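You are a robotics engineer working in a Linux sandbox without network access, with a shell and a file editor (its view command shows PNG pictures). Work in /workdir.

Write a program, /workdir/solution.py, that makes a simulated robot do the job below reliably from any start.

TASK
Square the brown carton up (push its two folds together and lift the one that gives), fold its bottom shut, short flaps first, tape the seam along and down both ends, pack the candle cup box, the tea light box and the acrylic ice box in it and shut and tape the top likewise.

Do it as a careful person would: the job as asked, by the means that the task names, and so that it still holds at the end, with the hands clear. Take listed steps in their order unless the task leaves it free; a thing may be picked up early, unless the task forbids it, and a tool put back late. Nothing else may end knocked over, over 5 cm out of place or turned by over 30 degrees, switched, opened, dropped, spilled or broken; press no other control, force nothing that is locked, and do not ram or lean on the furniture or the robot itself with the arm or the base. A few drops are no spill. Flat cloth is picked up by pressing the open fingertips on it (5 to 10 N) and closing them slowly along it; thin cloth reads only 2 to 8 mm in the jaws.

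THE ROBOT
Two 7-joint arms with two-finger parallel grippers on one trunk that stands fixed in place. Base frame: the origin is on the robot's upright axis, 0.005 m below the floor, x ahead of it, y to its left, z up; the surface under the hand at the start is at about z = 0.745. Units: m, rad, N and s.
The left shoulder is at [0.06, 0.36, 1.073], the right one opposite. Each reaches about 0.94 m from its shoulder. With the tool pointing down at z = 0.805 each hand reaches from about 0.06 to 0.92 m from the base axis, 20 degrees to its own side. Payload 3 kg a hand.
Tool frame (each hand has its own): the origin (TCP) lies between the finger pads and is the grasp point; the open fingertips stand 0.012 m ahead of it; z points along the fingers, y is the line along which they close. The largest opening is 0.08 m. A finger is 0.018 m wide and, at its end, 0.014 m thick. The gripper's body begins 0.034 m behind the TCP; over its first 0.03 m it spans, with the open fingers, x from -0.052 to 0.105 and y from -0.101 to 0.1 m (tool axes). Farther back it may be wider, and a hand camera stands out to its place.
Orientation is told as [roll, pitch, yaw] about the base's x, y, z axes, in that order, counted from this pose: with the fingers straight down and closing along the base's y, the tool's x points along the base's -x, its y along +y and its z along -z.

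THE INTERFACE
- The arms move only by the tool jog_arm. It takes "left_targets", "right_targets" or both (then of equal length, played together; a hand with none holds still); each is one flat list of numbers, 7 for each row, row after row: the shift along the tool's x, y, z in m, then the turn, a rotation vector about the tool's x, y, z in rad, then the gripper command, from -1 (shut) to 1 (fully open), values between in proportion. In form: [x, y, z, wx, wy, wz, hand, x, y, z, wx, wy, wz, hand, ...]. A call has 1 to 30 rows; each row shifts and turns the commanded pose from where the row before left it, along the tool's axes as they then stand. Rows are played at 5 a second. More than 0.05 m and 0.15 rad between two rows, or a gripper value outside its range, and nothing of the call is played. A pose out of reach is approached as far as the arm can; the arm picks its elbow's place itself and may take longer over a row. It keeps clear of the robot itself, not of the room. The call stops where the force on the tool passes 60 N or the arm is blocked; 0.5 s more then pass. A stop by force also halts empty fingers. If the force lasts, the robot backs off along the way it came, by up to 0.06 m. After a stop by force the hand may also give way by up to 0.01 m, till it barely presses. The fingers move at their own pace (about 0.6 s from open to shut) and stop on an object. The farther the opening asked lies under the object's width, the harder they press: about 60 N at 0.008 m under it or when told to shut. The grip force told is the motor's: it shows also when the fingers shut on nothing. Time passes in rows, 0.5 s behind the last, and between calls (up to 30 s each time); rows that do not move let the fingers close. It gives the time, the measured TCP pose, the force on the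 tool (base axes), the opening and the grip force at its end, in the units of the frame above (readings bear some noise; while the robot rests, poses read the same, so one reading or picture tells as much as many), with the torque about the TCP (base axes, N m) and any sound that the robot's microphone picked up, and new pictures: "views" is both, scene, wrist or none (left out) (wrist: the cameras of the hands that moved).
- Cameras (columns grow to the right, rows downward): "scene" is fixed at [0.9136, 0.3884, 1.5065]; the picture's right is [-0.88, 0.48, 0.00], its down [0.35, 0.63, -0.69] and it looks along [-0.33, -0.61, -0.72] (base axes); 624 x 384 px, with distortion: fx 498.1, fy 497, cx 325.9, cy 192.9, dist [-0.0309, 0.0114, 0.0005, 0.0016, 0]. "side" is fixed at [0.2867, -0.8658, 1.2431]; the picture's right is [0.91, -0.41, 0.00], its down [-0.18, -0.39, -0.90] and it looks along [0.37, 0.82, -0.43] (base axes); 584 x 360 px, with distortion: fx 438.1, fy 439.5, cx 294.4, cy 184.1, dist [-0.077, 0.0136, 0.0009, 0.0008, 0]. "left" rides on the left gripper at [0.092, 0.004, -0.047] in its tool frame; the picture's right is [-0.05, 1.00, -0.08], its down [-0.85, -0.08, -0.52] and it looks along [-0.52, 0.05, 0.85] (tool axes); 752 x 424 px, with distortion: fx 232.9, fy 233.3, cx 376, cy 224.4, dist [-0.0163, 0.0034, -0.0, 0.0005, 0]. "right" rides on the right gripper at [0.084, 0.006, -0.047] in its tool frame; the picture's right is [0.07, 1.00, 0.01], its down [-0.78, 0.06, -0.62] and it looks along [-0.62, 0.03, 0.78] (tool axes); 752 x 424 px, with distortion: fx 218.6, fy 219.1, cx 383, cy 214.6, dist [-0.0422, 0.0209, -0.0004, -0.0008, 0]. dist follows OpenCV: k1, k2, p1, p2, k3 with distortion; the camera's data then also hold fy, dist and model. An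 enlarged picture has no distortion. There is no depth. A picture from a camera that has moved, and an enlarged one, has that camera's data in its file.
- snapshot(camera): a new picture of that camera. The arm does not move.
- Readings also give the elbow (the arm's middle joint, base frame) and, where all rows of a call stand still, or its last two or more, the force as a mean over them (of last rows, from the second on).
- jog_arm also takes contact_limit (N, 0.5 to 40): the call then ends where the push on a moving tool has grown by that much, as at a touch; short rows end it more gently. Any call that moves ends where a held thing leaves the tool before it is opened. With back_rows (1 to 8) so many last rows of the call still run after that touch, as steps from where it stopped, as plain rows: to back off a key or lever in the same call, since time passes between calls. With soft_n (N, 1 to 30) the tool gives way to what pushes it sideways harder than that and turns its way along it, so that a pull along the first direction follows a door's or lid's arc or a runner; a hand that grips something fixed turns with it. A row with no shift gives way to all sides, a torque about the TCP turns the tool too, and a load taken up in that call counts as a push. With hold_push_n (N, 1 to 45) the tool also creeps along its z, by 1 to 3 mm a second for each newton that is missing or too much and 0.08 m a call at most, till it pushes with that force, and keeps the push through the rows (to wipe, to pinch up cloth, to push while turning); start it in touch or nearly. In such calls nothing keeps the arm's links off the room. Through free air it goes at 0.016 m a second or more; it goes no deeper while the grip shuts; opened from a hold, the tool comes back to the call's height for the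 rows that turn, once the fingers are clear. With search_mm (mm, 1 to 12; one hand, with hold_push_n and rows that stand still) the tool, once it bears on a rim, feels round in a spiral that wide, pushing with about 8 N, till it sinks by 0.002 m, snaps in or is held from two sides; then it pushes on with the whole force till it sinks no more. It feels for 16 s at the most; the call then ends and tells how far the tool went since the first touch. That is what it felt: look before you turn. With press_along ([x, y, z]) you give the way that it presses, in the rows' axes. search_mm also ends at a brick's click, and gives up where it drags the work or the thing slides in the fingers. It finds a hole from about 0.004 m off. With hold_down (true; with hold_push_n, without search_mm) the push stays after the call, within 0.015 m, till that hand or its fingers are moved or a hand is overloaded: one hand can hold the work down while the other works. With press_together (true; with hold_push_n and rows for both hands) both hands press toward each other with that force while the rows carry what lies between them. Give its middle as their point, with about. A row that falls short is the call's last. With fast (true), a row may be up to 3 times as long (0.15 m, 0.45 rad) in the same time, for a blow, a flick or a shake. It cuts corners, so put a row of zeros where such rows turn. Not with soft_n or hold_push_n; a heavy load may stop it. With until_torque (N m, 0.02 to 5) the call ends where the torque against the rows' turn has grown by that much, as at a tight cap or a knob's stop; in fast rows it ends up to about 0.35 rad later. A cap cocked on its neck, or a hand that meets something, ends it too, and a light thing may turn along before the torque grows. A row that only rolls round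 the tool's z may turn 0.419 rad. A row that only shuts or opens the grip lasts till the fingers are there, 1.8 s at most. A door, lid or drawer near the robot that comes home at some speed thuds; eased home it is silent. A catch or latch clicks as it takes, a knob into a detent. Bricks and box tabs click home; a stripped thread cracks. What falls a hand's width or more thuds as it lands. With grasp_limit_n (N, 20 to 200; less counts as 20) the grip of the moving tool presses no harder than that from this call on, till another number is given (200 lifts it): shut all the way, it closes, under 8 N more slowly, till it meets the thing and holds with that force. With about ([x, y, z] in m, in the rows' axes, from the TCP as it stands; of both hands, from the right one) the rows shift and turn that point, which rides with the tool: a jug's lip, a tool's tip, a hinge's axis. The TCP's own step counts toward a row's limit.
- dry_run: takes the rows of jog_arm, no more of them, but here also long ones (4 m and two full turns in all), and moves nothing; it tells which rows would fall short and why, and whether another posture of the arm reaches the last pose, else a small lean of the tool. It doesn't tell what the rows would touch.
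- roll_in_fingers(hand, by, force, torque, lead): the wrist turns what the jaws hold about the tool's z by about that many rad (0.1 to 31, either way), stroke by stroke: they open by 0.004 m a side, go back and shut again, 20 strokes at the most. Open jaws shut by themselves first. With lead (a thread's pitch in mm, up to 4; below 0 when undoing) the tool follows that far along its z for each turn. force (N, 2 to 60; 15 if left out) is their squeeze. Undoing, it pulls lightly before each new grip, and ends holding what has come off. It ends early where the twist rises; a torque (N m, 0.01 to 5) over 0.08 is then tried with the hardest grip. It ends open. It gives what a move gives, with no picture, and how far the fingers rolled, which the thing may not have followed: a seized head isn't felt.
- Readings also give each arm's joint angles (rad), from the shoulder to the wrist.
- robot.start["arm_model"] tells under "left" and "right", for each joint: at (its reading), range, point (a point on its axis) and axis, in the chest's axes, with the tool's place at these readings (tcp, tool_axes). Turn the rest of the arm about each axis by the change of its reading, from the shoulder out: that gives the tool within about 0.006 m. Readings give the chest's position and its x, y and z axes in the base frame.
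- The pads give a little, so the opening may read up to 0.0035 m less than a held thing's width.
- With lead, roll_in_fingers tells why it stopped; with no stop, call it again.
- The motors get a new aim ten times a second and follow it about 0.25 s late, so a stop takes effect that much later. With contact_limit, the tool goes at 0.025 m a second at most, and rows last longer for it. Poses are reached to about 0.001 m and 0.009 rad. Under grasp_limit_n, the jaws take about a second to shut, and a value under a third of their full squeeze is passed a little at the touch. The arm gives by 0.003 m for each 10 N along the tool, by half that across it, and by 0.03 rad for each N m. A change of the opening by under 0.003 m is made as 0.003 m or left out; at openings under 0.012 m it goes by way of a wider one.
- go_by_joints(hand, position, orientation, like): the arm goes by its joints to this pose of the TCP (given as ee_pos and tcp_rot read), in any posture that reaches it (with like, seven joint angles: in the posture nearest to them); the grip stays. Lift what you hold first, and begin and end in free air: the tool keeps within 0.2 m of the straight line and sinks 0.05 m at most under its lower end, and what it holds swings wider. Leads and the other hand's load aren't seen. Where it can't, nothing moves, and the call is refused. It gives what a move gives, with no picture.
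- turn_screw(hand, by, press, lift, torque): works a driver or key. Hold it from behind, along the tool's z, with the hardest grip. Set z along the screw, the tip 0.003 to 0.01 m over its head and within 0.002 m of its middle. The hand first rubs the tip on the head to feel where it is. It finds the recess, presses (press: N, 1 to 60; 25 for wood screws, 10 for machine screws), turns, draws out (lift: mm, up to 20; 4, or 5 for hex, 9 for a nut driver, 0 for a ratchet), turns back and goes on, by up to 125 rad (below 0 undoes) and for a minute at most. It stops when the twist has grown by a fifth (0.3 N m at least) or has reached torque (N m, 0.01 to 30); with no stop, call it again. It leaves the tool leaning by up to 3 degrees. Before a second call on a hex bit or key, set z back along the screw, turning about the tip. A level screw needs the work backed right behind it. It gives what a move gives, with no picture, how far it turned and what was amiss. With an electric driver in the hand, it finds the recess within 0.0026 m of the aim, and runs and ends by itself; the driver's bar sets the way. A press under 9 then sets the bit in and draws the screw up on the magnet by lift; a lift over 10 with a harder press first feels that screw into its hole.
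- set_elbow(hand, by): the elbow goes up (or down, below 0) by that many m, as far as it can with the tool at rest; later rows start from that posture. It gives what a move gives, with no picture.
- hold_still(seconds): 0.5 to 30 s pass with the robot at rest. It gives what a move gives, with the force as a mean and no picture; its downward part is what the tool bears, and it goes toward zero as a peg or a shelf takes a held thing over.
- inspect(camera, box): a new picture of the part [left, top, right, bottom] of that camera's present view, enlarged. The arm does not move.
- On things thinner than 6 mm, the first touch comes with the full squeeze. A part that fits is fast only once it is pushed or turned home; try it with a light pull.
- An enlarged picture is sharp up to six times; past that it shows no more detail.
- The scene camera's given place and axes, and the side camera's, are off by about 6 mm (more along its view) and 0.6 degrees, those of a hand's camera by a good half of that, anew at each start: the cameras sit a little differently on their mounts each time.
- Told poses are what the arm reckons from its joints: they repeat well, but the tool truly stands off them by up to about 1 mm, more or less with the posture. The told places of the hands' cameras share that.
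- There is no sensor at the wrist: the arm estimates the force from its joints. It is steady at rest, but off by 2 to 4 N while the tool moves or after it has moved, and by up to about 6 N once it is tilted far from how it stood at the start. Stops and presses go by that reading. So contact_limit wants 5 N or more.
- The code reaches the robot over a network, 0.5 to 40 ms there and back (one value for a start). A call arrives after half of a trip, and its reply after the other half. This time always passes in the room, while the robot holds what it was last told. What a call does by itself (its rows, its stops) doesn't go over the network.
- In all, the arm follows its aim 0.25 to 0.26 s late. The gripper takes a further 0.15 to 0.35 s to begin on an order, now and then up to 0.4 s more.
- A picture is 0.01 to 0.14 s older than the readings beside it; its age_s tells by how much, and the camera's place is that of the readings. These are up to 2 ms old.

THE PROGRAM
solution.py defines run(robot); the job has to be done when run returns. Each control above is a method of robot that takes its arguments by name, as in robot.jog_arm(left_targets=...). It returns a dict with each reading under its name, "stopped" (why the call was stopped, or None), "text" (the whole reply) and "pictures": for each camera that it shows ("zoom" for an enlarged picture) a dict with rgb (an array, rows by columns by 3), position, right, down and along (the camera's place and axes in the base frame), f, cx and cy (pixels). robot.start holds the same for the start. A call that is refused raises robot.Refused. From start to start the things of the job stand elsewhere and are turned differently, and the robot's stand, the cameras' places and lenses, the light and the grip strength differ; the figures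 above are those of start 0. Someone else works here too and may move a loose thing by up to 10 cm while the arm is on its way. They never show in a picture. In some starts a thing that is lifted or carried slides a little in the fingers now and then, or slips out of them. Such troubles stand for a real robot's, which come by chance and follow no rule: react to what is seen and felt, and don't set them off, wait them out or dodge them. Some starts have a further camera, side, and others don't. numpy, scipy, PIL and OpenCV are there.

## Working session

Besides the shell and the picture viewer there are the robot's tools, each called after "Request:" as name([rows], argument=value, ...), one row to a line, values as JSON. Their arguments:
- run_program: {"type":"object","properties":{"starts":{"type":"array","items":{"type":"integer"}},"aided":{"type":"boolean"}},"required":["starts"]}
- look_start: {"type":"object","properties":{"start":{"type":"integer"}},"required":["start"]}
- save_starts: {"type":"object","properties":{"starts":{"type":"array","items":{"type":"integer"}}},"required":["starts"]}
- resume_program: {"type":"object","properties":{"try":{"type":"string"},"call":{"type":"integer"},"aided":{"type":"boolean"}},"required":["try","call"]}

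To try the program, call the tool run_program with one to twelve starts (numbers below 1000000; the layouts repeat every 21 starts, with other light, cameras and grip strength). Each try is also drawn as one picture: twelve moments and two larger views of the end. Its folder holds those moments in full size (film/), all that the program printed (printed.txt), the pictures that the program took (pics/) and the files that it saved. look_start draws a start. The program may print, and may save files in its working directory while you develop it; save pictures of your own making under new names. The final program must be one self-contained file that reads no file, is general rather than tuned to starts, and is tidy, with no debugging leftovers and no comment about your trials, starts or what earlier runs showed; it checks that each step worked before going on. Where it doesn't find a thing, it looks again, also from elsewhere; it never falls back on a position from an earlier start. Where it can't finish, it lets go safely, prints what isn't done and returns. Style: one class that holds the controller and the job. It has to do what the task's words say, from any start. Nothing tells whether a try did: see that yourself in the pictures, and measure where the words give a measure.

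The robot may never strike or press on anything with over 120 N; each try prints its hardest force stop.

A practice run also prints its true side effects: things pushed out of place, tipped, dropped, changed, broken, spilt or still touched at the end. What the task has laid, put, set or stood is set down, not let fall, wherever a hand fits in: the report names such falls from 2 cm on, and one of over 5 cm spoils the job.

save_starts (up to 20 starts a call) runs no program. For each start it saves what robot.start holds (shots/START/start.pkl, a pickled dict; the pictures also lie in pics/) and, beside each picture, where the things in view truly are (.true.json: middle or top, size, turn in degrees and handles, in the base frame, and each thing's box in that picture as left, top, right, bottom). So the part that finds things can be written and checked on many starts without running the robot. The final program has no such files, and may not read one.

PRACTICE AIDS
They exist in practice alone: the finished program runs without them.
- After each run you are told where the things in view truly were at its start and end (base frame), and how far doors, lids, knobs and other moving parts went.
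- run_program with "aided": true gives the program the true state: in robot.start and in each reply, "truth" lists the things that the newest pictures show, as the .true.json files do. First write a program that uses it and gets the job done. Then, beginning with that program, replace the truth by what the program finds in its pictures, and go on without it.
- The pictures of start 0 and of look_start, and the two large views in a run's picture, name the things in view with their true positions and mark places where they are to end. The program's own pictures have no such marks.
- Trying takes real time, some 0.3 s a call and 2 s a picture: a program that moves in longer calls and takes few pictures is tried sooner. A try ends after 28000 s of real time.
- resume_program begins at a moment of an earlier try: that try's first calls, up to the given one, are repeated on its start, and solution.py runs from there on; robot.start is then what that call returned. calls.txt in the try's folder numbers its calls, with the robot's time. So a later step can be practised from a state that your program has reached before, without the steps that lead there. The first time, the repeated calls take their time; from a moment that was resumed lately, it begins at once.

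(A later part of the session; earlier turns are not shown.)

```bash
cd /workdir; cat src/b_motion.py src/c_look.py
```

```text
class CartonJob:
    """Drives the two arms through the whole job."""

    def __init__(self, robot):
        self.robot = robot
        self.reading = robot.start
        self.aim = {hand: self.pose(hand) for hand in HANDS}
        self.grip = {hand: OPEN for hand in HANDS}
        self.wound = {hand: 0.0 for hand in HANDS}
        self.mounts = {hand: SimpleNamespace(error=np.zeros(6)) for hand in HANDS}
        self.table, self.table_edges = TABLE, []
        self.carton = self.gun = self.leaflet = None
        self.boxes = []
        self.work = self.gun_home = self.load = self.slipped = self.roller = None
        self.holding_down = self.squared = False

    # ------------------------------------------------------------------ moving

    def pose(self, hand):
        axes = Rotation.from_euler("xyz", self.reading[hand + "_tcp_rot"]).as_matrix() @ DOWN
        return np.array(self.reading[hand + "_ee_pos"]), axes

    def force(self, hand):
        return np.array(self.reading[hand + "_ft_force"])

    def gap(self, hand):
        return self.reading[hand + "_finger_gap"]

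    def heard(self):
        return " ".join(re.findall("heard: (.*)", self.reading["text"]))

    def twist(self, hand):
        return abs(self.reading[hand + "_joint angles"][2])

    def by_leaflet(self, hand, pose):
        return clearance(arm_points(hand, *pose), blocks_of([self.leaflet])) < 0.025

    def rows(self, goals, speed, spin):
        """Divides the ways through the goals, (position, axes, grip) for each hand, into rows."""
        now = {hand: (*self.aim[hand], self.grip[hand]) for hand in goals}
        rows = {hand: [] for hand in goals}
        for stage in zip(*goals.values()):
            legs, count = {}, 1
            for hand, goal in zip(goals, stage):
                start = now[hand]
                goal = tuple(goal) + (None,) * (3 - len(goal))
                end = now[hand] = tuple(a if b is None else b for a, b in zip(start, goal))
                first = swing_and_roll(hand, *start[:2], self.wound[hand])
                last = swing_and_roll(hand, *end[:2], first[3])
                self.wound[hand] = last[3]
                angle = np.linalg.norm((last - first)[:3]) + abs(last[3] - first[3])
                pace = min(speed, 0.06) if self.by_leaflet(hand, start) or self.by_leaflet(hand, end) else speed
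                count = max(count, int(np.ceil(max(length(end[0] - start[0]) / pace, angle / spin) / 0.2)))
                legs[hand] = start[0], end[0], first, last, end[2]
            for hand, (here, there, first, last, grip) in legs.items():
                for share in np.arange(1, count + 1) / count:
                    angles = first + (last - first) * share
                    axes = Rotation.from_rotvec(angles[:3]) * Rotation.from_rotvec(UP * angles[3])
                    rows[hand].append((here + (there - here) * share, axes.as_matrix() @ DOWN, grip))
        return rows

    def targets(self, hand, rows):
        position, axes = self.aim[hand]
        numbers = []
        for there, to_axes, grip in rows:
            numbers += [*axes.T @ (there - position), *Rotation.from_matrix(axes.T @ to_axes).as_rotvec(), grip]
            position, axes = there, to_axes
        return [float(number) for number in numbers]

    def follow(self, goals, speed=0.22, spin=0.7, **options):
        """Moves the hands through their goals. Returns False where a touch ended the move. It goes on after a row that
        fell a little short, after an alarm about a thing that is still held, and once after a jolt at the force
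        limit."""
        rows, jolted = self.rows(goals, speed, spin), False
        for _ in range(MOST_CALLS):
            targets = {hand + "_targets": self.targets(hand, rows[hand][:30]) for hand in rows}
            self.reading = self.robot.jog_arm(**targets, **options)
            stopped, short = self.reading["stopped"] or "", re.search(r"out of reach.*?row (\d+)", self.reading["text"])
            alarm = re.search(r"row (\d+) \((left|right) hand.*left the tool", stopped)
            jolt = not jolted and re.search(r"row (\d+).*its limit at 6[01] N", stopped)
            played = int((alarm or jolt or short or (0, 30))[1])
            wanted = {hand: rows[hand][:played][-1] for hand in rows}
            rows = {hand: [wanted[hand]] * bool(stopped) + rows[hand][played:] for hand in rows}
            for hand, row in wanted.items():
                self.aim[hand], self.grip[hand] = self.pose(hand) if stopped or short else row[:2], row[2]
            if alarm:
                require(self.keeps_hold(alarm[2]), stopped)
            elif stopped and not jolt:
                require("contact_limit" in options, stopped)
                return False
            require(not short or all(alike(row, self.aim[hand]) for hand, row in wanted.items()),
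                    "a pose was out of reach")
            if not all(rows.values()):
                return True
            if stopped or short:
                rows, jolted = self.rows(rows, 1.1 * speed, 0.72), jolted or jolt
        raise RuntimeError("a move does not come to its end")

    def move(self, *stages, **options):
        """Moves the hands together through stages, each a goal for every hand."""
        return self.follow({hand: [stage[hand] for stage in stages] for hand in stages[0]}, **options)

    def shift(self, hands, by, **options):
        return self.move({hand: (self.aim[hand][0] + by,) for hand in hands}, **options)

    def withdraw(self, hands, distance, speed=0.1):
        self.move({hand: back_from(self.aim[hand], distance) for hand in hands}, speed=speed)

    def settle(self, hands=HANDS, grip=None, **options):
        """Lets the hands rest, so that their forces read true, and sets their fingers."""
        self.follow({hand: [(None, None, grip)] * 3 for hand in hands}, **options)

    def set_jaws(self, hand, *openings):
        self.follow({hand: [(None, None, jaws(opening)) for opening in openings for _ in range(4)]})

    def wait(self, seconds):
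        self.reading = self.robot.hold_still(seconds=seconds)

    def above(self, hand, position, axes):
        """A place over all things on the table, as nearly above a pose as the arm reaches."""
        position = np.r_[position[:2], max(position[2], self.table + 0.32)]
        while np.linalg.norm(wrist(hand, position, axes)) > 0.97 * ARM:
            position = position + unit((shoulder(hand) - position) * [1, 1, 0]) * 0.005
        return position

    def travel(self, goals):
        """Goes up, over and down to goals in free air. What the hands then lack is made up in the next move."""
        ways = {hand: [(self.above(hand, *self.aim[hand]),), (self.above(hand, *goal[:2]), *goal[1:]), goal, goal]
                for hand, goal in goals.items()}
        there = all(length(goal[0] - self.aim[hand][0]) < 0.005 for hand, goal in goals.items())
        self.follow({hand: way[2 * there:] for hand, way in ways.items()})
        self.aim.update({hand: self.pose(hand) for hand in goals})

    def home(self, *hands):
        """Brings hands aside, and unwinds an arm whose shoulder has twisted on the way."""
        goals = {hand: (np.array([0.45, 0.56 * SIDE[hand] - 0.04, self.table + 0.33]), DOWN) for hand in hands}
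        try:
            if not all(alike(self.aim[hand], goals[hand]) for hand in hands):
                self.travel(goals)
        except RuntimeError as trouble:
            require(all(self.aim[hand][0][2] > self.table + 0.25 and self.keeps_hold(hand) for hand in hands), trouble)
        for hand, goal in goals.items():
            if self.twist(hand) > 0.6 or not alike(self.aim[hand], goal):
                with suppress(self.robot.Refused):
                    self.reading = self.robot.go_by_joints(hand=hand, position=goal[0].tolist(),
                                                           orientation=[0, 0, 0], like=REST)
                self.aim[hand] = self.pose(hand)

    def make_way(self, hand):
        if not self.holding_down:
            self.home(OTHER[hand])

    # ------------------------------------------------------------------ looking

    def look(self, hands=HANDS):
        self.settle(hands, views="wrist")
        return [view_of(self.reading["pictures"][hand], self.mounts[hand]) for hand in hands]

    def look_round(self, offset):
        views = []
        for x, y, z, inward, tilt in SURVEY:
            self.move({hand: (offset + [x, y * SIDE[hand], z], lean(-heading(-inward * SIDE[hand]), tilt), OPEN)
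                       for hand in HANDS})
            views += self.look()
        self.home(*HANDS)
        return views

    def spot(self, views, item, within, yaws, height=0.0):
        """A thing as the views bear it out best, and the share of its edges that show. A box may lie on either face,
        on the table or on the flat carton; a carton that is not yet squared may stand at any angle."""
        trials = laid(item, self.table) if item.name in BOXES else [changed(item)]
        if item.name in BOXES and not height and self.carton.lying:
            trials += laid(item, self.table + 3 * BOARD)
        if item.name == "carton" and item.angle != FLAT and not self.squared:
            trials += [changed(item, angle=float(angle)) for angle in range(3, 85 if item.lying else 115, 13)]
        outside = self.carton if self.squared and item.name in BOXES else None
        found = [(locate(views, trial, within, yaws, height=height, outside=outside), trial) for trial in trials]
        return max(found, key=lambda entry: entry[0] + 0.04 * (entry is found[0]))[::-1]

    def make_out(self, views):
        """Finds the things of the job anywhere ahead. Returns the names of those that do not show."""
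        middle, self.table = np.array([0.65, -0.05, 0.0]), TABLE
        found = [self.spot(views, thing(name, middle), 0.55, np.arange(0, 180, 6), 0.012) for name in BOXES]
        self.table = np.median([box.middle[2] - box.size[2] / 2 for box, _ in found])
        flat = thing("carton", middle + UP * (self.table + BOARD),
                     lying=True, angle=FLAT, folds=np.zeros(4), lower_fold=0)
        found += [self.spot(views, item, 0.6, np.arange(-180, 180, 3))
                  for item in (thing("tape gun", middle + UP * (self.table + 0.029)), flat)]
        *self.boxes, self.gun, self.carton = map(first, found)
        return [item.name for item, support in found if support < 0.27]

    def survey(self):
        """Finds the things, the table's height and edges, and how the hands' cameras truly sit."""
        for offset in (Y * -0.06, X * 0.03 - Y * 0.15):
            views = self.look_round(offset)
            missing = self.make_out(views)
            if not missing:
                break
        require(not missing, "not to be seen: " + ", ".join(missing))
        things = [*self.boxes, self.gun, self.carton]
        rise = self.touch_table(things) - self.table
        self.table += rise
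        for item in things:
            item.middle[2] = self.table + item.size[2] / 2 if item.name in BOXES else item.middle[2] + rise
        errors = [(mount, "error", step) for mount in self.mounts.values()
                  for step in np.diag([0.003] * 3 + [0.006] * 3)]
        fit(views, things, errors + [knob for item in things for knob in knobs_of(item)])
        self.leaflet = thing("leaflet", [0.8, -0.05, self.table])
        if locate(views, self.leaflet, 0.5, np.arange(-180, 20, 2), tries=10) < 0.45:
            self.leaflet = None
        self.table_edges = table_edges(views, self.table,
                                       np.array([item.middle for item in [*things, self.leaflet] if item]))
        if self.leaflet:
            self.table_edges.append(short_of_wall(self.leaflet, self.table_edges))
        self.gun_home = changed(self.gun)

    def touch_table(self, things):
        """Feels for the table's height at a bare spot among the things."""
        blocks = blocks_of(things)
        spots = np.random.default_rng(0).dirichlet([0.5] * len(things), 800) @ [item.middle for item in things]
        spots[:, 2] = self.table + 0.012
        ways = [(hand, (0 * X, lean(heading(yaw), 0), jaws(0.014))) for hand in HANDS for yaw in range(90, 271, 30)]
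        spot = spots[np.argmin(risk(clearance(spots[:, None], blocks) - 0.03, most_room(ways, spots, blocks))
                               + 0.1 * spots @ X)]
        hand, (_, *rest) = max(ways, key=lambda way: most_room([way], spot, blocks))
        self.travel({hand: (spot + UP * 0.025, *rest)})
        require(not self.move({hand: (spot - UP * 0.02,)}, speed=0.012, contact_limit=6),
                "the table is not where it seems")
        height = self.pose(hand)[0][2] - 0.0123
        self.home(hand)
        return height

    def vantage(self, hand, item, swing, distance):
        """A pose from which a hand's camera sees a thing, past the carton if that stands before it."""
        out, options = heading(bearing(shoulder(hand) - item.middle) - swing * SIDE[hand]), []
        screens = [] if item is self.carton else shape(self.carton)[0]
        for away in np.linspace(-0.04, 0.26, 6):
            position, axes = np.r_[(item.middle + out * away)[:2], self.table + 0.33], lean(out, 150 * away - 15)
            beyond = max(strain(hand, position, axes) - 0.97, 0.3 - position[0], 0)
            seen = in_sight(outline(item), position + axes @ CAMERA, screens).mean()
            options.append((1000 * beyond - seen + 2 * abs(away - distance), (position, axes, OPEN)))
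        return min(options, key=first)[1]

    def look_from(self, goals):
        """Travels to poses, by way of home where an empty arm has twisted, and looks with those hands."""
        self.home(*(hand for hand in goals if self.twist(hand) > 0.8 and not self.load))
        self.travel(goals)
        return self.look(list(goals))

    def find(self, item):
        """Looks where a thing is now, from other places too if need be. Returns the views that show it.
        The carton has the table's colour, so it takes both cameras to tell its edges from the table's."""
        hands, looks = nearer_hands(item), [(15, 0.2, 0.22), (45, 0.2, 0.3)]
        if item is not self.carton:
            hands, looks = hands[:1], [*looks, (15, -0.04, 0.3)]
            self.make_way(*hands)
        for swing, distance, within in looks:
            views = self.look_from({hand: self.vantage(hand, item, swing, distance) for hand in hands})
            seen, support = self.spot(views, item, within, item.yaw + np.arange(-90, 90, 3))
            self.log("found", seen, support)
            if support > (0.35 if item is self.carton else 0.5) - 0.08 * near(seen, item, 0.03, 10):
                vars(item).update(vars(seen))
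                return views
        raise RuntimeError("the %s is not to be seen" % item.name)

    def approach(self, item, goals):
        """Travels to poses close by a thing, and makes sure that it has not been moved meanwhile."""
        views, there, elsewhere = self.look_from(goals), changed(item), changed(item)
        support = fit(views, [there], knobs_of(there))
        gain = locate(views, elsewhere, 0.12, item.yaw + np.arange(-30, 31, 3)) - support
        seen = elsewhere if gain > 0.12 else there
        self.log("approach", item, there, elsewhere, gain, support)
        require(near(seen, item, 0.008 if support > 0.33 else 0.02, 6), "the %s has been moved" % item.name)

    def find_carton(self):
        """Looks at the standing carton, and at how far each of its upper flaps is folded."""
        views = self.find(self.carton)
        for index in (1, 3, 0, 2):
            self.carton.folds[index] = seen_fold(views, self.carton, index)
        fit(views, [self.carton], knobs_of(self.carton))
        self.log("carton", views)
```

```bash
cd /workdir; cat src/d_plan.py src/e_handle.py
```

```text
    # ------------------------------------------------------------------ planning

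    def on_table(self, points):
        """How far each point lies inside the table's edges."""
        return np.min([1 + 0 * points @ X] + [offset - points @ normal for normal, offset in self.table_edges], axis=0)

    def standing(self, place, yaw, shut, folds=0.0):
        """The squared carton as it would stand on its flaps' tips or on its shut bottom."""
        middle = np.r_[place[:2], self.table + (TO_SHUT_FACE if shut else TO_FLAP_TIPS)]
        return thing("carton", middle, yaw, lying=False, angle=90.0, folds=np.full(4, folds), lower_fold=90 * shut)

    def upended(self, carton):
        """The carton on its flaps' tips at the place of the work, turned the shortest way for work on the
        short flaps."""
        yaw = carton.yaw + wrap(self.work.yaws[False] - carton.yaw, 180)
        return changed(self.standing(self.work.place, yaw, False), angle=carton.angle)

    def ways_to_raise(self, carton, away):
        """The ways to the lying carton's flap of those hands that reach the place where it is to stand."""
        ways, goal = raising(carton, away), self.upended(carton)
        return [(hand, pose) for hand, pose in ways
                if strain(hand, *dangling(pose, carton, goal, 0.06)) < 0.995] or ways

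    def work_at(self, yaw, long, states):
        """The hands' outermost stages round a carton at the origin, and the room that this work takes up.
        Each state tells whether the carton stands on its shut bottom, and whether its upper end is being closed."""
        stages, items = [], []
        for shut, closing in states:
            carton = self.standing(np.zeros(2), yaw, shut, -55.0 * shut)
            stages += [{"left": on_flap(*flap, 12)} for flap in swivelling(carton, carton.middle, -90)[::3]]
            items += [changed(carton, yaw=yaw + by) for by in (0, 30, 60)]
            if shut:
                stages += [bending(held_flaps(carton, long), *stage) for stage in ((107, 0.08), (55, 0))]
            elif long:
                stages += [clasping(carton, *stage)
                           for stage in ((0, 0, -0.03), (0.06, 60, 0), (0.06, 120, 0), (-0.048, 180, -0.03))]
            if closing:
                guns = [rolling(carton, *place) for place in TAPE_CORNERS if long]
                stages += [pushing(carton, sides(carton, long), *stage) for stage in ((-62, 0.05), (-25, 0))]
                stages += [trapping(carton, fold, 0, away)
                           for fold in (carton.folds[1], 60) for away in (0, 0.04) if not long]
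                stages += [{"right": (gun.middle, gun.frame @ DOWN)} for gun in guns]
                items += guns
        return stages, taken_up(stages, items)

    def plan_work(self):
        """Chooses where the carton is to stand, and its yaws for work on the long and on the short flaps."""
        places, options = level_grid(X * 0.56, 10, 0.016).reshape(-1, 3), {True: [], False: []}
        states = (False, True), (True, False), (True, True)
        for long, yaw in ((True, 0), (True, 5), (True, 10), (False, -100), (False, -90), (False, -80)):
            stages, points = self.work_at(yaw, long, states[::2])
            leaflet, gun = (clearance(points + places[:, None], blocks_of([item])) for item in (self.leaflet, self.gun))
            cost = risk(reach_to_spare(stages, places), leaflet, self.on_table(places) - 0.11) + 0.1 * risk(gun.clip(0))
            options[long].append((cost + 0.004 * abs(wrap(yaw, 90)) + 0.5 * length(places - X * 0.56), yaw))
        best = sum(np.min([*map(first, choices)], axis=0) for choices in options.values()).argmin()
        yaws = {long: min(choices, key=lambda choice: choice[0][best])[1] for long, choices in options.items()}
        ahead, whole = (np.concatenate([self.work_at(yaw, long, part)[1] for long, yaw in yaws.items()]) + places[best]
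                        for part in (states[:2], states[::2]))
        self.work = SimpleNamespace(place=places[best], yaws=yaws, room_ahead=ahead, whole_room=whole,
                                    tall=self.standing(places[best], yaws[True], False, 45.0),
                                    splayed=self.standing(places[best], yaws[False], True, -55.0),
                                    gun=self.within_grasp(self.gun, [self.leaflet]))
        self.log("work")

    def plan_opening(self):
        """Chooses where the flat carton is to be opened. Returns it there, and the room that squaring it up takes."""
        flat, fixed, options = self.carton, blocks_of([self.leaflet, self.gun]), []
        shifts = level_grid(self.work.place - flat.middle * [1, 1, 0], 10, 0.02).reshape(-1, 3)
        gun_way = self.way_of_gun(self.leaflet)
        for by in range(-100, 101, 10):
            turned, ajar = (changed(flat, yaw=flat.yaw + by, angle=angle) for angle in (FLAT, 35))
            stages, ways = [opening(turned, *stage) for stage in OPENING[::3]], self.ways_to_raise(ajar, 0.02)
            points = taken_up(stages + [dict(ways)], [turned])
            ends = flat.middle + heading(turned.yaw) * [[-0.095], [0.2]] + shifts[:, None]
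            cost = risk(reach_to_spare(stages, shifts) - 0.01, most_room(ways, shifts, fixed) - 0.01,
                        clearance(points + shifts[:, None], fixed),
                        self.on_table(flat.middle + shifts) - 0.08, self.on_table(ends).min(axis=1) - 0.03)
            cost += 8 * (0.01 - self.apart(ajar, shifts, gun_way)).clip(0)
            options += [(effort, changed(turned, middle=flat.middle + shift), points + shift)
                        for effort, shift in zip(cost + 0.7 * length(shifts) + 0.001 * abs(by), shifts) if effort < 3]
        least = min(clearance(outline(flat), fixed), 0.01) - 0.003
        standing = [self.standing(self.work.place, yaw, True) for yaw in range(0, 180, 15)]
        for _, goal, points in sorted(options, key=first):
            if clearance(taken_up([], between(flat, goal)), fixed) > least:
                return goal, np.r_[points, taken_up([], standing)]
        raise RuntimeError("there is no room to open the carton")

    def others(self, *items):
        names = [item.name for item in items]
        return [other for other in (self.leaflet, self.gun, self.carton, *self.boxes)
                if other and other.name not in names]

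    def free_grips(self, item, pitches=PITCHES):
        return [way for way in grips(item, pitches) if room(*way, blocks_of(self.others(item))) > 0.002]

    def shifts_on_table(self, item, cells, cell):
        """The shifts that leave a thing safely on the table, and its outline after each."""
        shifts = level_grid(0 * X, cells, cell).reshape(-1, 3)
        rims = outline(item) + shifts[:, None]
        safe = self.on_table(rims).min(axis=1) > (0.005 if item.name in BOXES else -0.03)
        safe &= length((item.middle + shifts)[:, :2]) < 1.05
        return shifts[safe], rims[safe]

    def within_grasp(self, item, others, pitches=PITCHES):
        """The thing at the nearest place that it can slide to among the others, and where it is good to grip."""
        (shifts, rims), solid = self.shifts_on_table(item, 30, 0.01), blocks_of(others)
        least = min(clearance(outline(item), solid), 0.006) - 0.002
        cost = risk(most_room(grips(item, pitches), shifts, solid) - 0.003) + 0.5 * length(shifts)
        ways = [way for way in tows(item) + presses(item) if room(*way, solid) > -0.005]
        cost += 0.2 * risk(most_room(ways or presses(item), shifts, solid).clip(0))
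        cost += np.any([clearance(rims - shifts[:, None] * share, solid) < least
                        for share in np.arange(0, 1, 0.1)], axis=0)
        require(cost.min(initial=1) < 1, "the %s cannot be got at" % item.name)
        return changed(item, middle=item.middle + shifts[cost.argmin()])

    def uncovering(self, item, pitches):
        """The least shift of the squared carton that leaves room to grip a thing or, failing this, one that leaves
        room to set it down elsewhere; else None."""
        carton, solid = self.carton, blocks_of(self.others(self.carton))
        shifts = self.shifts_on_table(changed(carton, folds=np.zeros(4)), 14, 0.015)[0]
        freed = np.max([np.minimum(room(hand, pose, blocks_of(self.others(item, carton))),
                                   clearance(arm_points(hand, *pose) - shifts[:, None], bulk(carton)) - 0.008)
                        for hand, pose in grips(item, pitches)], axis=0)
        points = taken_up([shifting(carton)], [carton])
        passing = np.min([clearance(points + shifts[:, None] * share, solid)
                          for share in np.linspace(0.2, 1, 5)], axis=0)
        stages = [shifting(carton), {nearer_hands(item)[0]: (carton.middle, DOWN)}]
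        cost = risk(passing, reach_to_spare(stages, shifts), self.on_table(carton.middle + shifts) - 0.06)
        away = shifts @ unit(carton.middle - item.middle) * bool(self.free_grips(item))
        cost += np.minimum(risk(freed - 0.002), 1.15 - 4.5 * away.clip(0, 0.12))
        cost += 0.5 * length(shifts) + (length(shifts) < 0.021)
        return shifts[cost.argmin()] if cost.min() < 1 else None

    def moves_ahead(self, item, shifts):
        """How often a thing would have to be moved again before it is used, for each shift of these."""
        work, fixed = self.work, [self.leaflet, self.work.gun if item.name in BOXES else None]
        upright = most_room(grips(item, PACKING.get(item.name, [0])[-1:]), shifts, blocks_of([work.splayed, *fixed]))
        hidden = [most_room(grips(item, PITCHES), shifts, blocks_of([carton, *fixed])) < 0.015
                  for carton in (work.tall, work.splayed)]
        in_the_way = np.minimum(self.apart(item, shifts, work.room_ahead), upright) < 0.015
        before_gun = risk((self.apart(item, shifts, work.gun_way) - 0.012).clip(0)) * (item.name in BOXES)
        return sum(hidden) + in_the_way + 3 * before_gun

    def apart(self, item, shifts, busy):
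        return clearance(busy[busy[:, 2] < self.table + 0.08] - shifts[:, None], blocks_of([item]))

    def free_spot(self, item, busy, pitches):
        """The thing at a place that it can be lifted to and gripped at again, or None. That is clear of the busy points
        or, failing this, nearer the middle, where the other hand can take it on."""
        others, options = self.others(item), []
        solid, loose = blocks_of(others), blocks_of([other for other in others if other.name in (*BOXES, "tape gun")])
        for by in range(-90, 91, 30):
            turned = changed(item, yaw=item.yaw + by)
            if item.name in BOXES:
                turned.middle = np.r_[item.middle[:2], self.table + item.size[2] / 2]
            shifts, rims = self.shifts_on_table(turned, 40, 0.015)
            cost = risk(clearance(rims, solid) - 0.005, clearance(rims, loose) - 0.03,
                        self.on_table(rims).min(axis=1) + 0.01)
            shifts, cost = shifts[cost < 1], cost[cost < 1]
            ways = [(hand, carried(pose, item, turned)) for hand, pose in self.free_grips(item)]
            cost += risk(most_room(ways, shifts, solid) - 0.003)
            shifts, cost = shifts[cost < 1], cost[cost < 1]
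            margins = self.apart(turned, shifts, busy) - 0.012, most_room(grips(turned, pitches), shifts, solid) - 0.005
            parked = risk(*margins) + 0.5 * (length(shifts) + self.moves_ahead(turned, shifts))
            passed_on = 6 + 5 * length(item.middle + shifts - self.work.place)
            effort = np.where(np.min(margins, axis=0) > 0, parked, passed_on) + cost + 0.0003 * abs(by)
            options += [(value, changed(turned, middle=turned.middle + shift)) for value, shift in zip(effort, shifts)]
        least, spot = min(options, key=first, default=(6, item))
        if least >= 6:
            return None if near(item, spot, 0.04, 360) else spot
        waiting = [box for box in self.boxes if box is not item and clearance(busy, blocks_of([box])) < 0.012]
        return leaving_room([option for option in options if option[0] < 6], len(waiting))

    # ------------------------------------------------------------------ handling things

    def tow(self, hand, pose, item, steps):
        self.move({hand: pose}, speed=0.05, contact_limit=8)
        require(length(self.pose(hand)[0] - pose[0]) < 0.004, "the fingers met something beside the " + item.name)
        if pose[2] == OPEN:
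            self.set_jaws(hand, *[0.068 / -pose[1][2, 2] - 0.002] * 2)
        else:
            self.close_on(hand, item)
        self.log("towing", self.gap(hand), self.reading[hand + "_finger_force"], self.pose(hand)[0] - pose[0])
        self.follow({hand: [carried(pose[:2], item, step) for step in steps]}, speed=0.07, spin=0.4)
        self.settle([hand], pose[2])

    def drag(self, hand, pose, item, steps):
        self.move({hand: raised(pose, 0.006)}, speed=0.08)
        require(not self.move({hand: raised(pose, -0.012)}, speed=0.012, contact_limit=6),
                "the fingers do not meet the " + item.name)
        push = {"carton": 13, "tape gun": 11}.get(item.name, 7)
        self.follow({hand: [carried(self.aim[hand], item, step) for step in steps[:1] * 5 + steps]},
                    speed=0.07, spin=0.4, hold_push_n=push, press_along=(-UP @ pose[1]).tolist())
        self.aim[hand] = self.pose(hand)

    def way_to_slide(self, steps, blocks):
        """The means, the hand and its pose that bring a thing along most easily, and the steps that they reach.
        On the carton the fingertips are to trail: pushed ahead, they dig in and chatter."""
        item, options = steps[0], []
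        for draw, ways, bias in ((self.tow, tows(item), 0), (self.drag, presses(item), 12)):
            for hand, pose in ways:
                poses = [carried(pose, item, step) for step in steps]
                count = max(2, len([*takewhile(lambda there: strain(hand, *there[:2]) < 0.993, poses)]))
                effort = max(toil(hand, there, blocks) for there in poses[:count])
                effort += 50 * (strain(hand, *pose[:2]) > 0.993)
                effort += 150 * max(leading(hand, poses[:count]) - 0.02, 0) * (item.name == "carton")
                options.append((effort + bias + 5 * pose[1][2, 2] - 2 * count, draw, hand, pose, steps[:count]))
        return min(options, key=first)[1:]

    def slide(self, item, goal):
        """Draws a thing over the table toward a goal, in the fingers or under their pressing tips."""
        blocks = blocks_of(self.others(item))
        draw, hand, pose, steps = self.way_to_slide(between(item, goal), blocks)
        least = min(room(hand, carried(pose, item, step), blocks) for step in steps)
        require(least > (-0.04 if self.carton.lying else -0.01), "the %s cannot be got at" % item.name)
        self.make_way(hand)
        self.approach(item, {hand: back_from(pose, 0.05)})
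        draw(hand, pose, item, steps)
        self.log("slid", least)
        self.withdraw([hand], 0.04)
        item.middle, item.yaw = steps[-1].middle, steps[-1].yaw
        self.find(item)

    def take(self, item, goals, pitches=PITCHES):
        """Grips a thing in the way that suits both its place and one of its goals, and lifts it. Returns that goal."""
        blocks = blocks_of(self.others(item))
        options = [(toil(hand, pose, blocks) + toil(hand, carried(pose, item, goal), blocks), hand, pose, goal)
                   for hand, pose in grips(item, pitches) for goal in goals]
        _, hand, pose, goal = min(options, key=first)
        self.make_way(hand)
        self.settle([hand], OPEN)
        self.approach(item, {hand: raised(pose, 0.05)})
        require(self.move({hand: pose}, speed=0.05, contact_limit=8),
                "the fingers met something beside the " + item.name)
        empty = self.close_on(hand, item)
        position, axes = self.pose(hand)
        offset = axes.T @ (item.middle - position) * [1, 0, 1]
        self.load = SimpleNamespace(hand=hand, item=item, offset=offset, axes=pose[1].T @ axes_of(item), empty=empty)
        self.shift([hand], UP * 0.06, speed=0.08)
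        self.check_load()
        return goal

    def close_on(self, hand, item):
        """Grips the gun with full force and a box, whichever face it lies on, with the least. For that the jaws stop
        just short of it and are then asked for its width, which their least step takes them a millimetre past.
        Returns the gap at which they would stand with nothing between them."""
        if item is self.gun:
            self.set_jaws(hand, 0, 0)
            return 0.0
        for box, dent in product(laid(item, item.middle[2] - item.size[2] / 2), (0, 0.001, 0.002)):
            wide = box.size[1] - dent + 0.002
            self.set_jaws(hand, wide + 0.006, wide)
            empty = min(self.gap(hand), wide + 0.0005) - LEAST_STEP
            self.set_jaws(hand, empty + 0.0009)
            self.log("closed", 1000 * (empty - box.size[1]), 1000 * (self.gap(hand) - empty), self.reading[hand + "_finger_force"])
            if self.squeezes(hand, empty):
                vars(item).update(vars(box))
                return empty
        raise RuntimeError("the fingers do not meet the " + item.name)

    def squeezes(self, hand, empty):
        return self.gap(hand) > empty + 0.00015 or self.reading[hand + "_finger_force"] > 1.1

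    def load_width(self):
        return HANDLE if self.load.item is self.gun else self.load.item.size[1]

    def has_load(self):
        hand = self.load.hand
        return abs(self.gap(hand) - self.load_width()) < 0.005 and self.squeezes(hand, self.load.empty)

    def keeps_hold(self, hand):
        """Whether a hand still has the thing or the flap that it has shut on, if any."""
        if self.load and self.load.hand == hand:
            return self.has_load()
        return self.grip[hand] != SHUT or self.gap(hand) > 0.0012

    def check_load(self):
        require(self.has_load(), "the %s is not in the fingers" % self.load.item.name)

    def look_at_load(self, hand, droops=(0,)):
        """Sees with a hand's camera how the held thing sits between the fingers, where it may have drooped by
        such angles."""
        load, views, found = self.load, self.look([hand]), []
        self.check_load()
        position, axes = self.pose(load.hand)
        for droop in droops:
            seen = changed(load.item, middle=position + axes @ load.offset,
                           frame=axes @ load.axes, yaw=0.0, pitch=droop)
            knobs = [(seen, "middle", seen.frame[:, axis] * 0.004) for axis in (0, 2)] + [(seen, "pitch", 5.0)]
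            found.append((fit(views, [seen], knobs, span=40), seen))
        support, seen = max(found, key=first)
        self.log("load", seen, support)
        if support > 0.35:
            load.offset, load.axes = axes.T @ (seen.middle - position), axes.T @ axes_of(seen)

    def holding(self, goal):
        """The pose of the hand that brings the held thing to a goal."""
        axes = axes_of(goal) @ self.load.axes.T
        return goal.middle - axes @ self.load.offset, axes

    def set_down(self, goal, over=0.02, slack=0.008):
        """Lowers the held thing to a goal, feeling its way from so high over it, and lets it go."""
        hand, item = self.load.hand, self.load.item
        self.travel({hand: raised(self.holding(goal), over + 0.04)})
        self.look_at_load(hand)
        pose = self.holding(goal)
        self.move({hand: raised(pose, over + 0.03)}, {hand: raised(pose, over)}, speed=0.08)
        self.follow({hand: [raised(pose, height) for height in np.linspace(0.006, -0.002, 5)]},
                    speed=0.05, contact_limit=7)
        self.log("lowered", self.pose(hand)[0] - pose[0])
        self.check_load()
        require(self.pose(hand)[0][2] - pose[0][2] < slack, "the %s does not go down" % item.name)
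        self.settle([hand], jaws(self.load_width() + 0.009))
        item.middle, item.yaw, self.load = goal.middle, goal.yaw, None
        self.withdraw([hand], 0.035, speed=0.05)
        self.shift([hand], UP * over)

    def bring(self, item, goal):
        """Lifts a thing to a goal if one grip suits both places, or else slides it toward there."""
        blocks = blocks_of(self.others(item))
        if any(room(hand, carried(pose, item, goal), blocks) > 0.002 for hand, pose in self.free_grips(item)):
            self.set_down(self.take(item, [goal]))
        else:
            self.slide(item, goal)

    def uncover(self, item, pitches):
        """Shifts the squared carton where that leaves room to grip a thing. Returns whether it did."""
        shift = self.uncovering(item, pitches) if self.squared else None
        if shift is not None:
            self.bring_carton(self.carton.middle + shift)
        return shift is not None

    def clear_away(self, item, busy, pitches=PITCHES):
        """Brings a thing out of the busy points' way and to where it can be gripped."""
        if not self.free_grips(item):
            self.uncover(item, PITCHES)
        self.find(item)
        for _ in range(6):
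            if self.free_grips(item, pitches) and clearance(busy, blocks_of([item])) > 0.008:
                return
            needed = pitches if self.free_grips(item) else PITCHES
            if self.free_grips(item) and (spot := self.free_spot(item, busy, pitches)):
                self.bring(item, spot)
            elif self.uncover(item, needed):
                self.find(item)
            else:
                self.bring(item, self.within_grasp(item, self.others(item), needed))
        raise RuntimeError("the %s stays in the way" % item.name)

    def make_room(self, busy):
        """Clears the boxes from the busy points, first those that are free to grip."""
        boxes = [box for box in self.boxes if clearance(busy, blocks_of([box])) < 0.012]
        while boxes:
            boxes.sort(key=lambda box: not self.free_grips(box))
            self.clear_away(boxes.pop(0), busy)

    def way_of_gun(self, *fixed):
        """The room that it takes to draw the tape gun within reach past these things."""
        gun = self.gun
        if most_room(grips(gun, PITCHES), 0, blocks_of([self.leaflet])) > 0.002:
            return taken_up([dict(grips(gun, PITCHES))], [])
        steps = between(gun, self.within_grasp(gun, fixed))
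        _, hand, pose, _ = self.way_to_slide(steps, blocks_of(fixed))
        return taken_up([{hand: carried(pose, gun, step)} for step in steps], steps)

    def make_room_to_open(self):
        self.plan_work()
        work = self.work
        work.flat, work.room_to_open = self.plan_opening()
        work.gun_way = self.way_of_gun(self.leaflet, changed(work.flat, angle=35.0))
        busy = np.r_[work.room_to_open, taken_up([], between(self.carton, work.flat))]
        self.make_room(busy)
        if clearance(work.place[None] + UP * self.gun.middle[2], blocks_of([self.gun])) < 0.15:
            self.clear_away(self.gun, busy)

    def fetch_gun(self):
        """Draws the tape gun within reach while the carton still lies low under the forearm."""
        if not self.free_grips(self.gun):
            self.make_room(np.r_[self.work.room_to_open, self.way_of_gun(self.leaflet, self.carton)])
            self.clear_away(self.gun, taken_up([dict(raising(self.carton, 0.04))], []))
            self.find(self.carton)
        self.work.gun, self.work.gun_way = self.gun, NOWHERE

    def make_room_to_tape(self):
        self.make_room(np.r_[self.work.room_ahead, taken_up([dict(grips(self.gun, PITCHES))], [])])

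    def put_gun_back(self):
        gun, home = self.gun, self.gun_home
        for distance in (0.02, 0.03, 0.034, 0.037, 0.04):
            self.find(gun)
            if near(gun, home, distance, 500 * distance):
                return
            self.bring(gun, home)
        raise RuntimeError("the tape gun is not in its place")
```

```bash
cd /workdir; cat dev/near.py; cat src/x_aid.py; cat dev/retry.py; cat dev/t_one.py; ls runs | tail -20
```

```text
import sys,glob,re,numpy as np
for pat in sys.argv[1:]:
  for f in sorted(glob.glob('/workdir/runs/%s*/log.txt'%pat)):
    out='';snd=''
    for l in open(f):
        if 'heard' in l: snd=('r' if 'rip' in l else '')+('S' if 'snap' in l else '')
        elif ' roll:' in l:
            v=[np.array(x.split(),float) for x in re.findall(r'\[([^\]]*)\]',l)[:4]]
            if v[0][0]<-0.086 and v[0][1]<0.05 and v[0][0]>-0.1109: out+=' %.0f/%.0f:%.0f,%.0f%s'%(-1000*v[1][0],1000*v[1][1],-v[2][0],v[2][2],snd) if v[0][2]==-65 else ' (%.0f%s)'%(v[0][2],snd)*bool(snd)
            elif v[0][0]==-0.13: out+=' ^'+snd if snd else ''
            if v[0][1]==0.15: print(f.split('/')[-2][9:],out); out=''
            snd=''
        else: snd=''
import pickle, os, sys, traceback, zlib, base64
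np.set_printoptions(precision=4, suppress=True, linewidth=200)


class Counter:
    def __init__(s, robot, base):
        s.robot, s.n, s.start, s.Refused, s.truth = robot, base, robot.start, robot.Refused, {}
        s.take(robot.start)
    def take(s, o):
        t = o.get('truth') or []
        t = {x['name']: x for x in (t.get('things', []) if isinstance(t, dict) else t)}
        if o.get('pictures') or 'last' not in s.__dict__: s.last = t; s.truth.update(t)
        return o
    def __getattr__(s, k):
        def call(**kw):
            o = s.take(getattr(s.robot, k)(**kw))
            s.n += 1
            if s.n > 1300: raise KeyError('call cap')
            if k == 'jog_arm':
                odd = [l[:160] for l in o['text'].split('\n') if not l.startswith(('time', 'left_', 'right_', 'chest', 'left joints allow', 'right joints allow', 'stops so far'))]
                odd = [l[:28] if 'as much as was asked' in l else l for l in odd if 'icture' not in l]
                if odd: say('  [%d]' % s.n, odd, *[np.round(o[h + '_joint angles'], 1) for h in HANDS if 'reach' in o['text'] and h + ' hand out' in o['text']])
            return o
        return call


def panel_centres(th, fl):
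    w = np.array([np.cos(th), 0, np.sin(th)]); S, T, N = np.eye(3); m = np.array([np.sin(th), 0, -np.cos(th)])
    o = N * 0.00175; W = {'front': (o, N, 0.0503), 'back': (o + w * WIDTH, -N, 0.0503), 'left': (o - S * LENGTH / 2 + w * WIDTH / 2, m, 0.046), 'right': (o + S * LENGTH / 2 + w * WIDTH / 2, -m, 0.046)}
    out = {}
    for k, (c, i, h) in W.items():
        out['brown carton' if k == 'front' else 'brown carton %s wall' % k] = c - i * 0.00175
        for e, sg in (('top', 1), ('bottom', -1)):
            n = 'brown carton %s %s flap' % (k, e); a = np.radians(fl.get(n, 0))
            out[n] = c + T * sg * (h + 0.0342 * np.cos(a)) + i * (0.0342 * np.sin(a) - 0.00175)
    return out


class Aided(CartonJob):
    snaps, close_up = True, False
    def true_state(s, cams=('scene', 'side')):
        r = s.robot
        if cams: r.truth = {k: v for k, v in r.truth.items() if 'carton' not in k}
        for c in cams:
            try: r.snapshot(camera=c)
            except r.Refused: pass
        t = r.truth if cams else r.last; fl = {k: v['now'] for k, v in t.items() if 'flap' in k}
        th = [t[k]['now'] for k in ('brown carton left wall', 'brown carton right wall') if k in t] + [180 - t[k]['now'] for k in ('brown carton back wall',) if k in t]
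        th = np.radians((th + [88.88])[0]); M = panel_centres(th, fl); K = [k for k in M if k in t]
        if len(K) < 3: return None
        A = np.array([M[k] for k in K]); B = np.array([t[k]['centre'] for k in K])
        R = Rotation.align_vectors(B - B.mean(0), A - A.mean(0))[0].as_matrix(); o = B.mean(0) - R @ A.mean(0)
        mid = o + R @ (np.array([np.cos(th), 0, np.sin(th)]) * WIDTH / 2 + [0, 0, 0.00175])
        return SimpleNamespace(middle=mid, R=R, origin=o + R[:, 2] * 0.00175, angle=np.degrees(th), flaps=fl, yaw=bearing(R[:, 0]))
    def told(s, c):
        return '' if c is None else 'th %.1f %s mid %s yaw %.1f T %s' % (c.angle, ' '.join('%s%s=%.0f' % (k.split()[2][0], k.split()[3][0], v) for k, v in sorted(c.flaps.items(), key=lambda a: a[0].split()[3] + a[0]) if abs(v) > 2), np.round(c.middle, 3), c.yaw, np.round(c.R[:, 1], 3))
    def off(s, i):
        if i.name == 'carton':
            c = s.true_state(())
            if c is None: return 'at %s %.1f ang %.1f' % (np.round(i.middle, 3), i.yaw, i.angle)
            return 'off %s yaw %.1f ang %.1f' % (np.round((i.middle - (c.origin if i.lying else c.middle)) * 1000), wrap(i.yaw - c.yaw, 180), i.angle)
        t = s.robot.last.get('red tape gun' if i.name == 'tape gun' else i.name)
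        if not t: return 'at %s %.1f' % (np.round(i.middle, 3), i.yaw)
        m = np.array(t['centre']) - (i.name == 'tape gun') * (heading(t['yaw']) * 0.037 + heading(t['yaw'] + 90) * 0.0168)
        return 'off %s yaw %.1f' % (np.round((i.middle - m) * 1000), wrap(bearing(axes_of(i)[:, 0]) - t['yaw'], 180))
    def log(s, tag, *a):
        if tag == 'approach': txt = '%s %s | there %s | gain %.2f support %.2f' % (a[0].name, s.off(a[0]), s.off(a[1]), a[3], a[4])
        elif tag == 'found': txt = '%s %s support %.2f' % (a[0].name, s.off(a[0]), a[1])
        elif tag == 'load': txt = '%s %s pitch %.1f shift %s support %.2f gap %.4f %.0f N' % (a[0].name, s.off(a[0]), a[0].pitch, np.round(1000 * (s.pose(s.load.hand)[1].T @ (a[0].middle - s.pose(s.load.hand)[0]) - s.load.offset), 1), a[1], s.gap(s.load.hand), s.reading[s.load.hand + '_finger_force'])
        elif tag == 'carton': txt = '%s folds %s || %s' % (s.off(s.carton), np.round(s.carton.folds), s.told(s.true_state(())))
        elif tag == 'taped': txt = str(np.round(a[0], 2))
        elif tag == 'closed': txt = str(np.round(a, 1))
        elif tag == 'work': txt = '%s %s %s' % (s.work.place, s.work.yaws, np.round(a, 2))
        elif tag == 'roll': txt = '%s %s R%s L%s' % (np.round(s.roller, 4), s.roller_place(), s.force('right'), s.force('left')) + (' gap %.1f %s' % (s.gap('right') * 1000, s.told(s.true_state())) if s.close_up else '')
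        else: txt = '%s L%s R%s | %s' % (' '.join(str(np.round(x, 4)) for x in a), s.force('left'), s.force('right'), s.told(s.true_state()) if s.snaps else '')
        say('%d %s: %s' % (s.robot.n, tag, txt), *['twist %s %.2f' % (h, s.twist(h)) for h in HANDS if s.twist(h) > 0.6 and tag in ('found', 'approach', 'trouble')])
    def look(s, hands=HANDS):
        views = CartonJob.look(s, hands)
        pics = [{**v.picture, 'hand': h, 'rgb': cv2.imencode('.png', v.picture['rgb'])[1]} for v, h in zip(views, hands)]
        if s.work: pickle.dump(dict(pics=pics, truth=s.robot.last, state=s.state()), open('look_%d.pkl' % s.robot.n, 'wb'))
        return views
    def state(s):
        return {k: v for k, v in s.__dict__.items() if k not in ('robot', 'reading', 'skip', 'until')}
    done, skip, until = 0, 0, 99
    def insist(s, step, *a):
        if s.skip: s.skip -= 1; return
        if s.done >= s.until: raise RuntimeError('until')
        CartonJob.insist(s, step, *a); s.done += 1
        pickle.dump(s.state(), open('state_%d.pkl' % s.robot.n, 'wb'))
        say('== %d step %d %s t=%.0f' % (s.robot.n, s.done, step.__name__, s.reading['time']))
    def recover(s):
        say('TROUBLE ' + ' < '.join('%s:%d' % (f.name, f.lineno) for f in traceback.extract_tb(sys.exc_info()[2])[:0:-1]), sys.exc_info()[1])
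        if not s.robot.retry: raise RuntimeError('no retry')
        CartonJob.recover(s)


def say(*a):
    with open('log.txt', 'a') as f: print(*a, file=f)


def begin(robot, retry=False):
    j = Aided(Counter(robot, BASE)); j.robot.retry = retry; j.snaps = bool(robot.start.get('truth')) or BASE > 0
    if STATE: j.__dict__.update(pickle.loads(zlib.decompress(base64.b64decode(STATE)))); j.skip = j.done
    return j
def zoom(s, cam, P, rad):
    pic = s.robot.snapshot(camera=cam)['pictures'][cam]; d = P - pic['position']; z = d @ pic['along']
    u, v, r = pic['cx'] + pic['f'] * (d @ pic['right']) / z, pic['cy'] + pic['f'] * (d @ pic['down']) / z, rad / z * pic['f']
    H, W = pic['rgb'].shape[:2]
    s.robot.inspect(camera=cam, box=[int(max(0, u - r * W / H)), int(max(0, v - r)), int(min(W, u + r * W / H)), int(min(H, v + r))])
_print = print
def print(*a, **k):
    if not (a and isinstance(a[0], str) and a[0] == 'Trouble:'): _print(*a, **k)
def guarded(job):
    try: job.run()
    except Exception as e: say('CRASH', traceback.format_exc()); print('CRASH', repr(e))

def run(robot):
    guarded(begin(robot, True))

def run(robot):
    s = begin(robot); s.until = s.done + 1
    log = Aided.log
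    def more(s, tag, *a):
        log(s, tag, *a)
        if tag in ('braced', 'pushed'): zoom(s, 'scene', s.carton.middle + UP * 0.05, 0.16)
    Aided.log = more
    guarded(s)
119_start119
120_start119
121_start119
122_start119
123_start119
124_start119
125_start124
125_start125
125_start126
125_start127
125_start128
125_start130
125_start131
125_start132
125_start134
125_start139
125_start143
125_start144
126_start139
126_start143
```

```bash
cd /workdir; python3 dev/near.py 125 126 2>&1 | cut -c1-220 | head -70
```

```text
139  109/40:2,-2 108/38:4,-2r 107/35:4,-2 106/18:6,-2r 106/2:5,-2r 105/-0:6,-2 (-42S)
139  107/41:-1,-4 105/39:1,-3r 104/39:6,2 103/19:5,-1r 103/2:5,-2r 103/0:6,-2 (-42S)
143  109/40:1,-2 105/40:2,-2 104/40:6,0r 103/36:9,1 103/20:9,2r 103/4:8,3r 103/1:7,2 (-42S)
143  107/40:1,-2 102/40:2,-3r 102/38:11,4 101/31:20,17 96/5:0,-1 94/1:4,-2rS (-54rS) ^S
```

```bash
cd /workdir; dev/lg.sh 126_start143 417 490 200; ls runs/126_start143 | head -30; cat dev/lg.sh; ls dev
```

```text
417 found: carton at [0.557 0.021 0.784] -540.1 ang 90.3 support 0.54
417 carton: at [0.557 0.021 0.784] -540.1 ang 90.3 folds [85. 43. 85. 41.] || 
== 417 step 27 fold_last_flap t=1152
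420 found: tape gun at [ 0.481 -0.535 0.759] 54.4 support 0.82
423 approach: tape gun at [ 0.481 -0.535 0.759] 54.4 | there at [ 0.482 -0.532 0.759] 53.9 | gain 0.01 support 0.59
430 load: tape gun at [0.762 0.019 1.07 ] 0.0 pitch 0.1 shift [-5.4 0. -0.6] support 0.68 gap 0.0218 29 N
432 approach: carton at [0.557 0.021 0.784] -540.1 ang 90.3 | there at [0.558 0.019 0.784] -540.1 ang 91.2 | gain 0.00 support 0.49 twist left 0.77
435 holding: L[ 2.1 1.2 14.7] R[-0.2 1.5 -1.8] | 
436 roll: [ 0.14 0.005 10. ] [0.1427 0.0043] R[ 0.6 0.5 -2.6] L[ 1.9 1.6 15.5]
438 roll: [ 0.112 0.005 10. ] [0.1121 0.0046] R[ 1. 2.1 -3. ] L[ 2. 1.4 14.9]
 [439] ['heard: rip']
439 roll: [ 0.1027 0.005 10. ] [0.1093 0.0041] R[ 6.9 2.4 -2.7] L[ 1.8 1.7 15.6]
440 roll: [ 0.1 0.005 10. ] [0.1074 0.0032] R[ 7. 2.2 -2.6] L[ 1.6 1.6 15.6]
 [441] ['heard: rip']
441 roll: [ 0.098 0.024 10. ] [0.106 0.0226] R[ 5.6 1.9 -3.8] L[ 1.7 1.7 15.5]
 [442] ['heard: rip']
442 roll: [ 0.0967 0.042 10. ] [0.1038 0.04 ] R[ 5.6 1.2 -4.3] L[ 1.3 1.7 15.5]
443 roll: [ 0.087 0.064 10. ] [0.0874 0.0633] R[ 0.8 0.9 -2.5] L[ 1.8 1.7 15.6]
444 roll: [ 0.087 0.0601 10. ] [0.0873 0.0595] R[ 0.1 1.3 -1.1] L[ 1.8 1.5 15.5]
 [445] ['heard: rip']
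445 roll: [ 0.087 0.0563 10. ] [0.087 0.0574] R[0.2 1.8 3.6] L[ 2. 1.5 15. ]
 [446] ['heard: rip']
446 roll: [ 0.08 0.0542 10. ] [0.0791 0.0571] R[1.3 0.9 7.1] L[ 2.1 1.3 14.9]
 [447] ['heard: rip']
447 roll: [ 0.055 0.0539 10. ] [0.0538 0.0571] R[2.5 2. 6.5] L[ 2.2 1.5 15.1]
 [448] ['heard: rip']
448 roll: [ 0.025 0.054 10. ] [0.024 0.0569] R[2.6 1.2 7.5] L[ 2.3 1.6 14.9]
 [449] ['heard: rip']
449 roll: [-0.005 0.0537 10. ] [-0.006 0.0568] R[2.9 1.7 7.4] L[ 2.2 1.4 15. ]
 [452] ['heard: rip']
452 roll: [-0.025 0.0545 -5. ] [-0.024 0.057] R[ 2.7 -0.3 9.1] L[0.9 0.5 1.3]
 [453] ['heard: rip']
453 roll: [ -0.045 0.0546 -18. ] [-0.042 0.0573] R[2.3 0.6 9.6] L[ 0.5 -0.1 1.6]
 [454] ['heard: rip, rip']
454 roll: [ -0.065 0.054 -32. ] [-0.0605 0.0578] R[1.3 1.4 7.4] L[0.4 0.4 1.6]
 [455] ['heard: rip']
455 roll: [ -0.085 0.053 -45. ] [-0.0797 0.058 ] R[2. 1.5 6.2] L[0.4 0.2 0.8]
459 holding: L[-3.4 2.1 17.9] R[1.6 1.8 6.3] | 
461 roll: [ -0.111 0.041 -65. ] [-0.1115 0.0399] R[-0.2 1.9 -2.1] L[-3.3 1.9 17.9]
462 roll: [ -0.1066 0.041 -65. ] [-0.1067 0.0398] R[-1. 1.5 -2.5] L[-3.2 2. 17.8]
 [463] ['heard: rip']
463 roll: [ -0.1018 0.041 -65. ] [-0.1024 0.0398] R[-1.6 0.7 -2.9] L[-3.3 1.8 17.7]
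464 roll: [ -0.0975 0.038 -65. ] [-0.1022 0.0384] R[-11.3 0. 4.5] L[-2.1 1.4 17. ]
465 roll: [ -0.0974 0.022 -65. ] [-0.1012 0.0311] R[-20.2 0.2 16.8] L[ 6.7 -1.4 14. ]
466 roll: [ -0.0963 0.005 -65. ] [-0.0962 0.0046] R[-0.4 0.5 -1.3] L[ 6.8 -1.2 14.7]
 [467] ['heard: rip, snap, rip']
467 roll: [ -0.0913 0.003 -65. ] [-0.0935 0.0012] R[-4.1 -0.1 -1.8] L[ 7. -1.2 14.7]
 [468] ['heard: snap, rip']
468 roll: [ -0.0913 0.003 -54. ] [-0.0939 0.0007] R[-3.7 2.5 -3.4] L[ 6.9 -1. 14.6]
469 roll: [ -0.13 0.01 -54. ] [-0.1292 0.0096] R[ 1.5 0.8 -1.9] L[ 6.6 -1.1 14.9]
 [473] ['heard: snap']
473 roll: [ -0.13 0.15 -10. ] [-0.1301 0.1498] R[ 0. 1.4 -2.4] L[ 1.1 -0.3 0.6]
477 load: tape gun at [ 0.48 -0.535 0.816] 0.0 pitch -0.4 shift [ 1.9 -0. 3.9] support 0.36 gap 0.0218 29 N
479 lowered: [-0.0006 -0.0002 -0.0022] L[0.2 0.1 0.2] R[ 0.6 0.2 -2.3] | 
484 found: carton at [0.561 0.021 0.784] -540.1 ang 90.1 support 0.42
489 taped: [0.34 0.34 0.34 0.35 0.35 0.35 0.35 0.35 0.35 0.36 0.37 0.37 0.37 0.38 0.38 0.39 0.39 0.35 0.33 0.34 0.32 0.31 0.29]
== 489 step 28 tape t=1311
calls.txt
film
film.png
log.txt
look_103.pkl
look_105.pkl
look_120.pkl
look_122.pkl
look_129.pkl
look_131.pkl
look_14.pkl
look_146.pkl
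look_149.pkl
look_158.pkl
look_160.pkl
look_169.pkl
look_17.pkl
look_172.pkl
look_175.pkl
look_182.pkl
look_184.pkl
look_23.pkl
look_232.pkl
look_239.pkl
look_242.pkl
look_244.pkl
look_246.pkl
look_257.pkl
look_259.pkl
look_270.pkl
#!/bin/bash
# usage: lg.sh run_startN from to [width]
awk -v a=$2 -v b=$3 '{n=$1; if(n=="==")n=$2; gsub(/[][]/,"",n)} n+0>=a && n+0<=b' /workdir/runs/$1/log.txt | sed 's/; the commanded pose.*//; s/, approached as far as the arm can//; s/ (1 is at the shoulder)//g; s/  */ /g; s/ T \[.*//' | cut -c1-${4:-220}
audit.py
cover.py
e1.py
e10.py
e11.py
e12.py
e13.py
e14.py
e15.py
e16.py
e17.py
e18.py
e19.py
e2.py
e20.py
e3.py
e4.py
e5.py
e6.py
e7.py
e8.py
e9.py
ends.py
final.sh
full.py
g1.py
ikt.py
jumps.py
kin.py
lay.py
lg.sh
lib.py
looks.py
mk.sh
near.py
ov.py
p1.py
p2.py
p3.py
raw.py
retry.py
same.py
scan.py
scan2.py
scan3.py
smoke.py
sub.py
sum.sh
sv.py
t.py
t1.py
t2.py
t3.py
t4.py
t5.py
t6.py
t7.py
t8.py
t_a.py
t_drag.py
t_drag2.py
t_far.py
t_one.py
t_tape.py
v1.py
v2.py
v3.py
v4.py
v5.py
v6.py
vb.py
vf.py
vf2.py
vt.py
where.py
```

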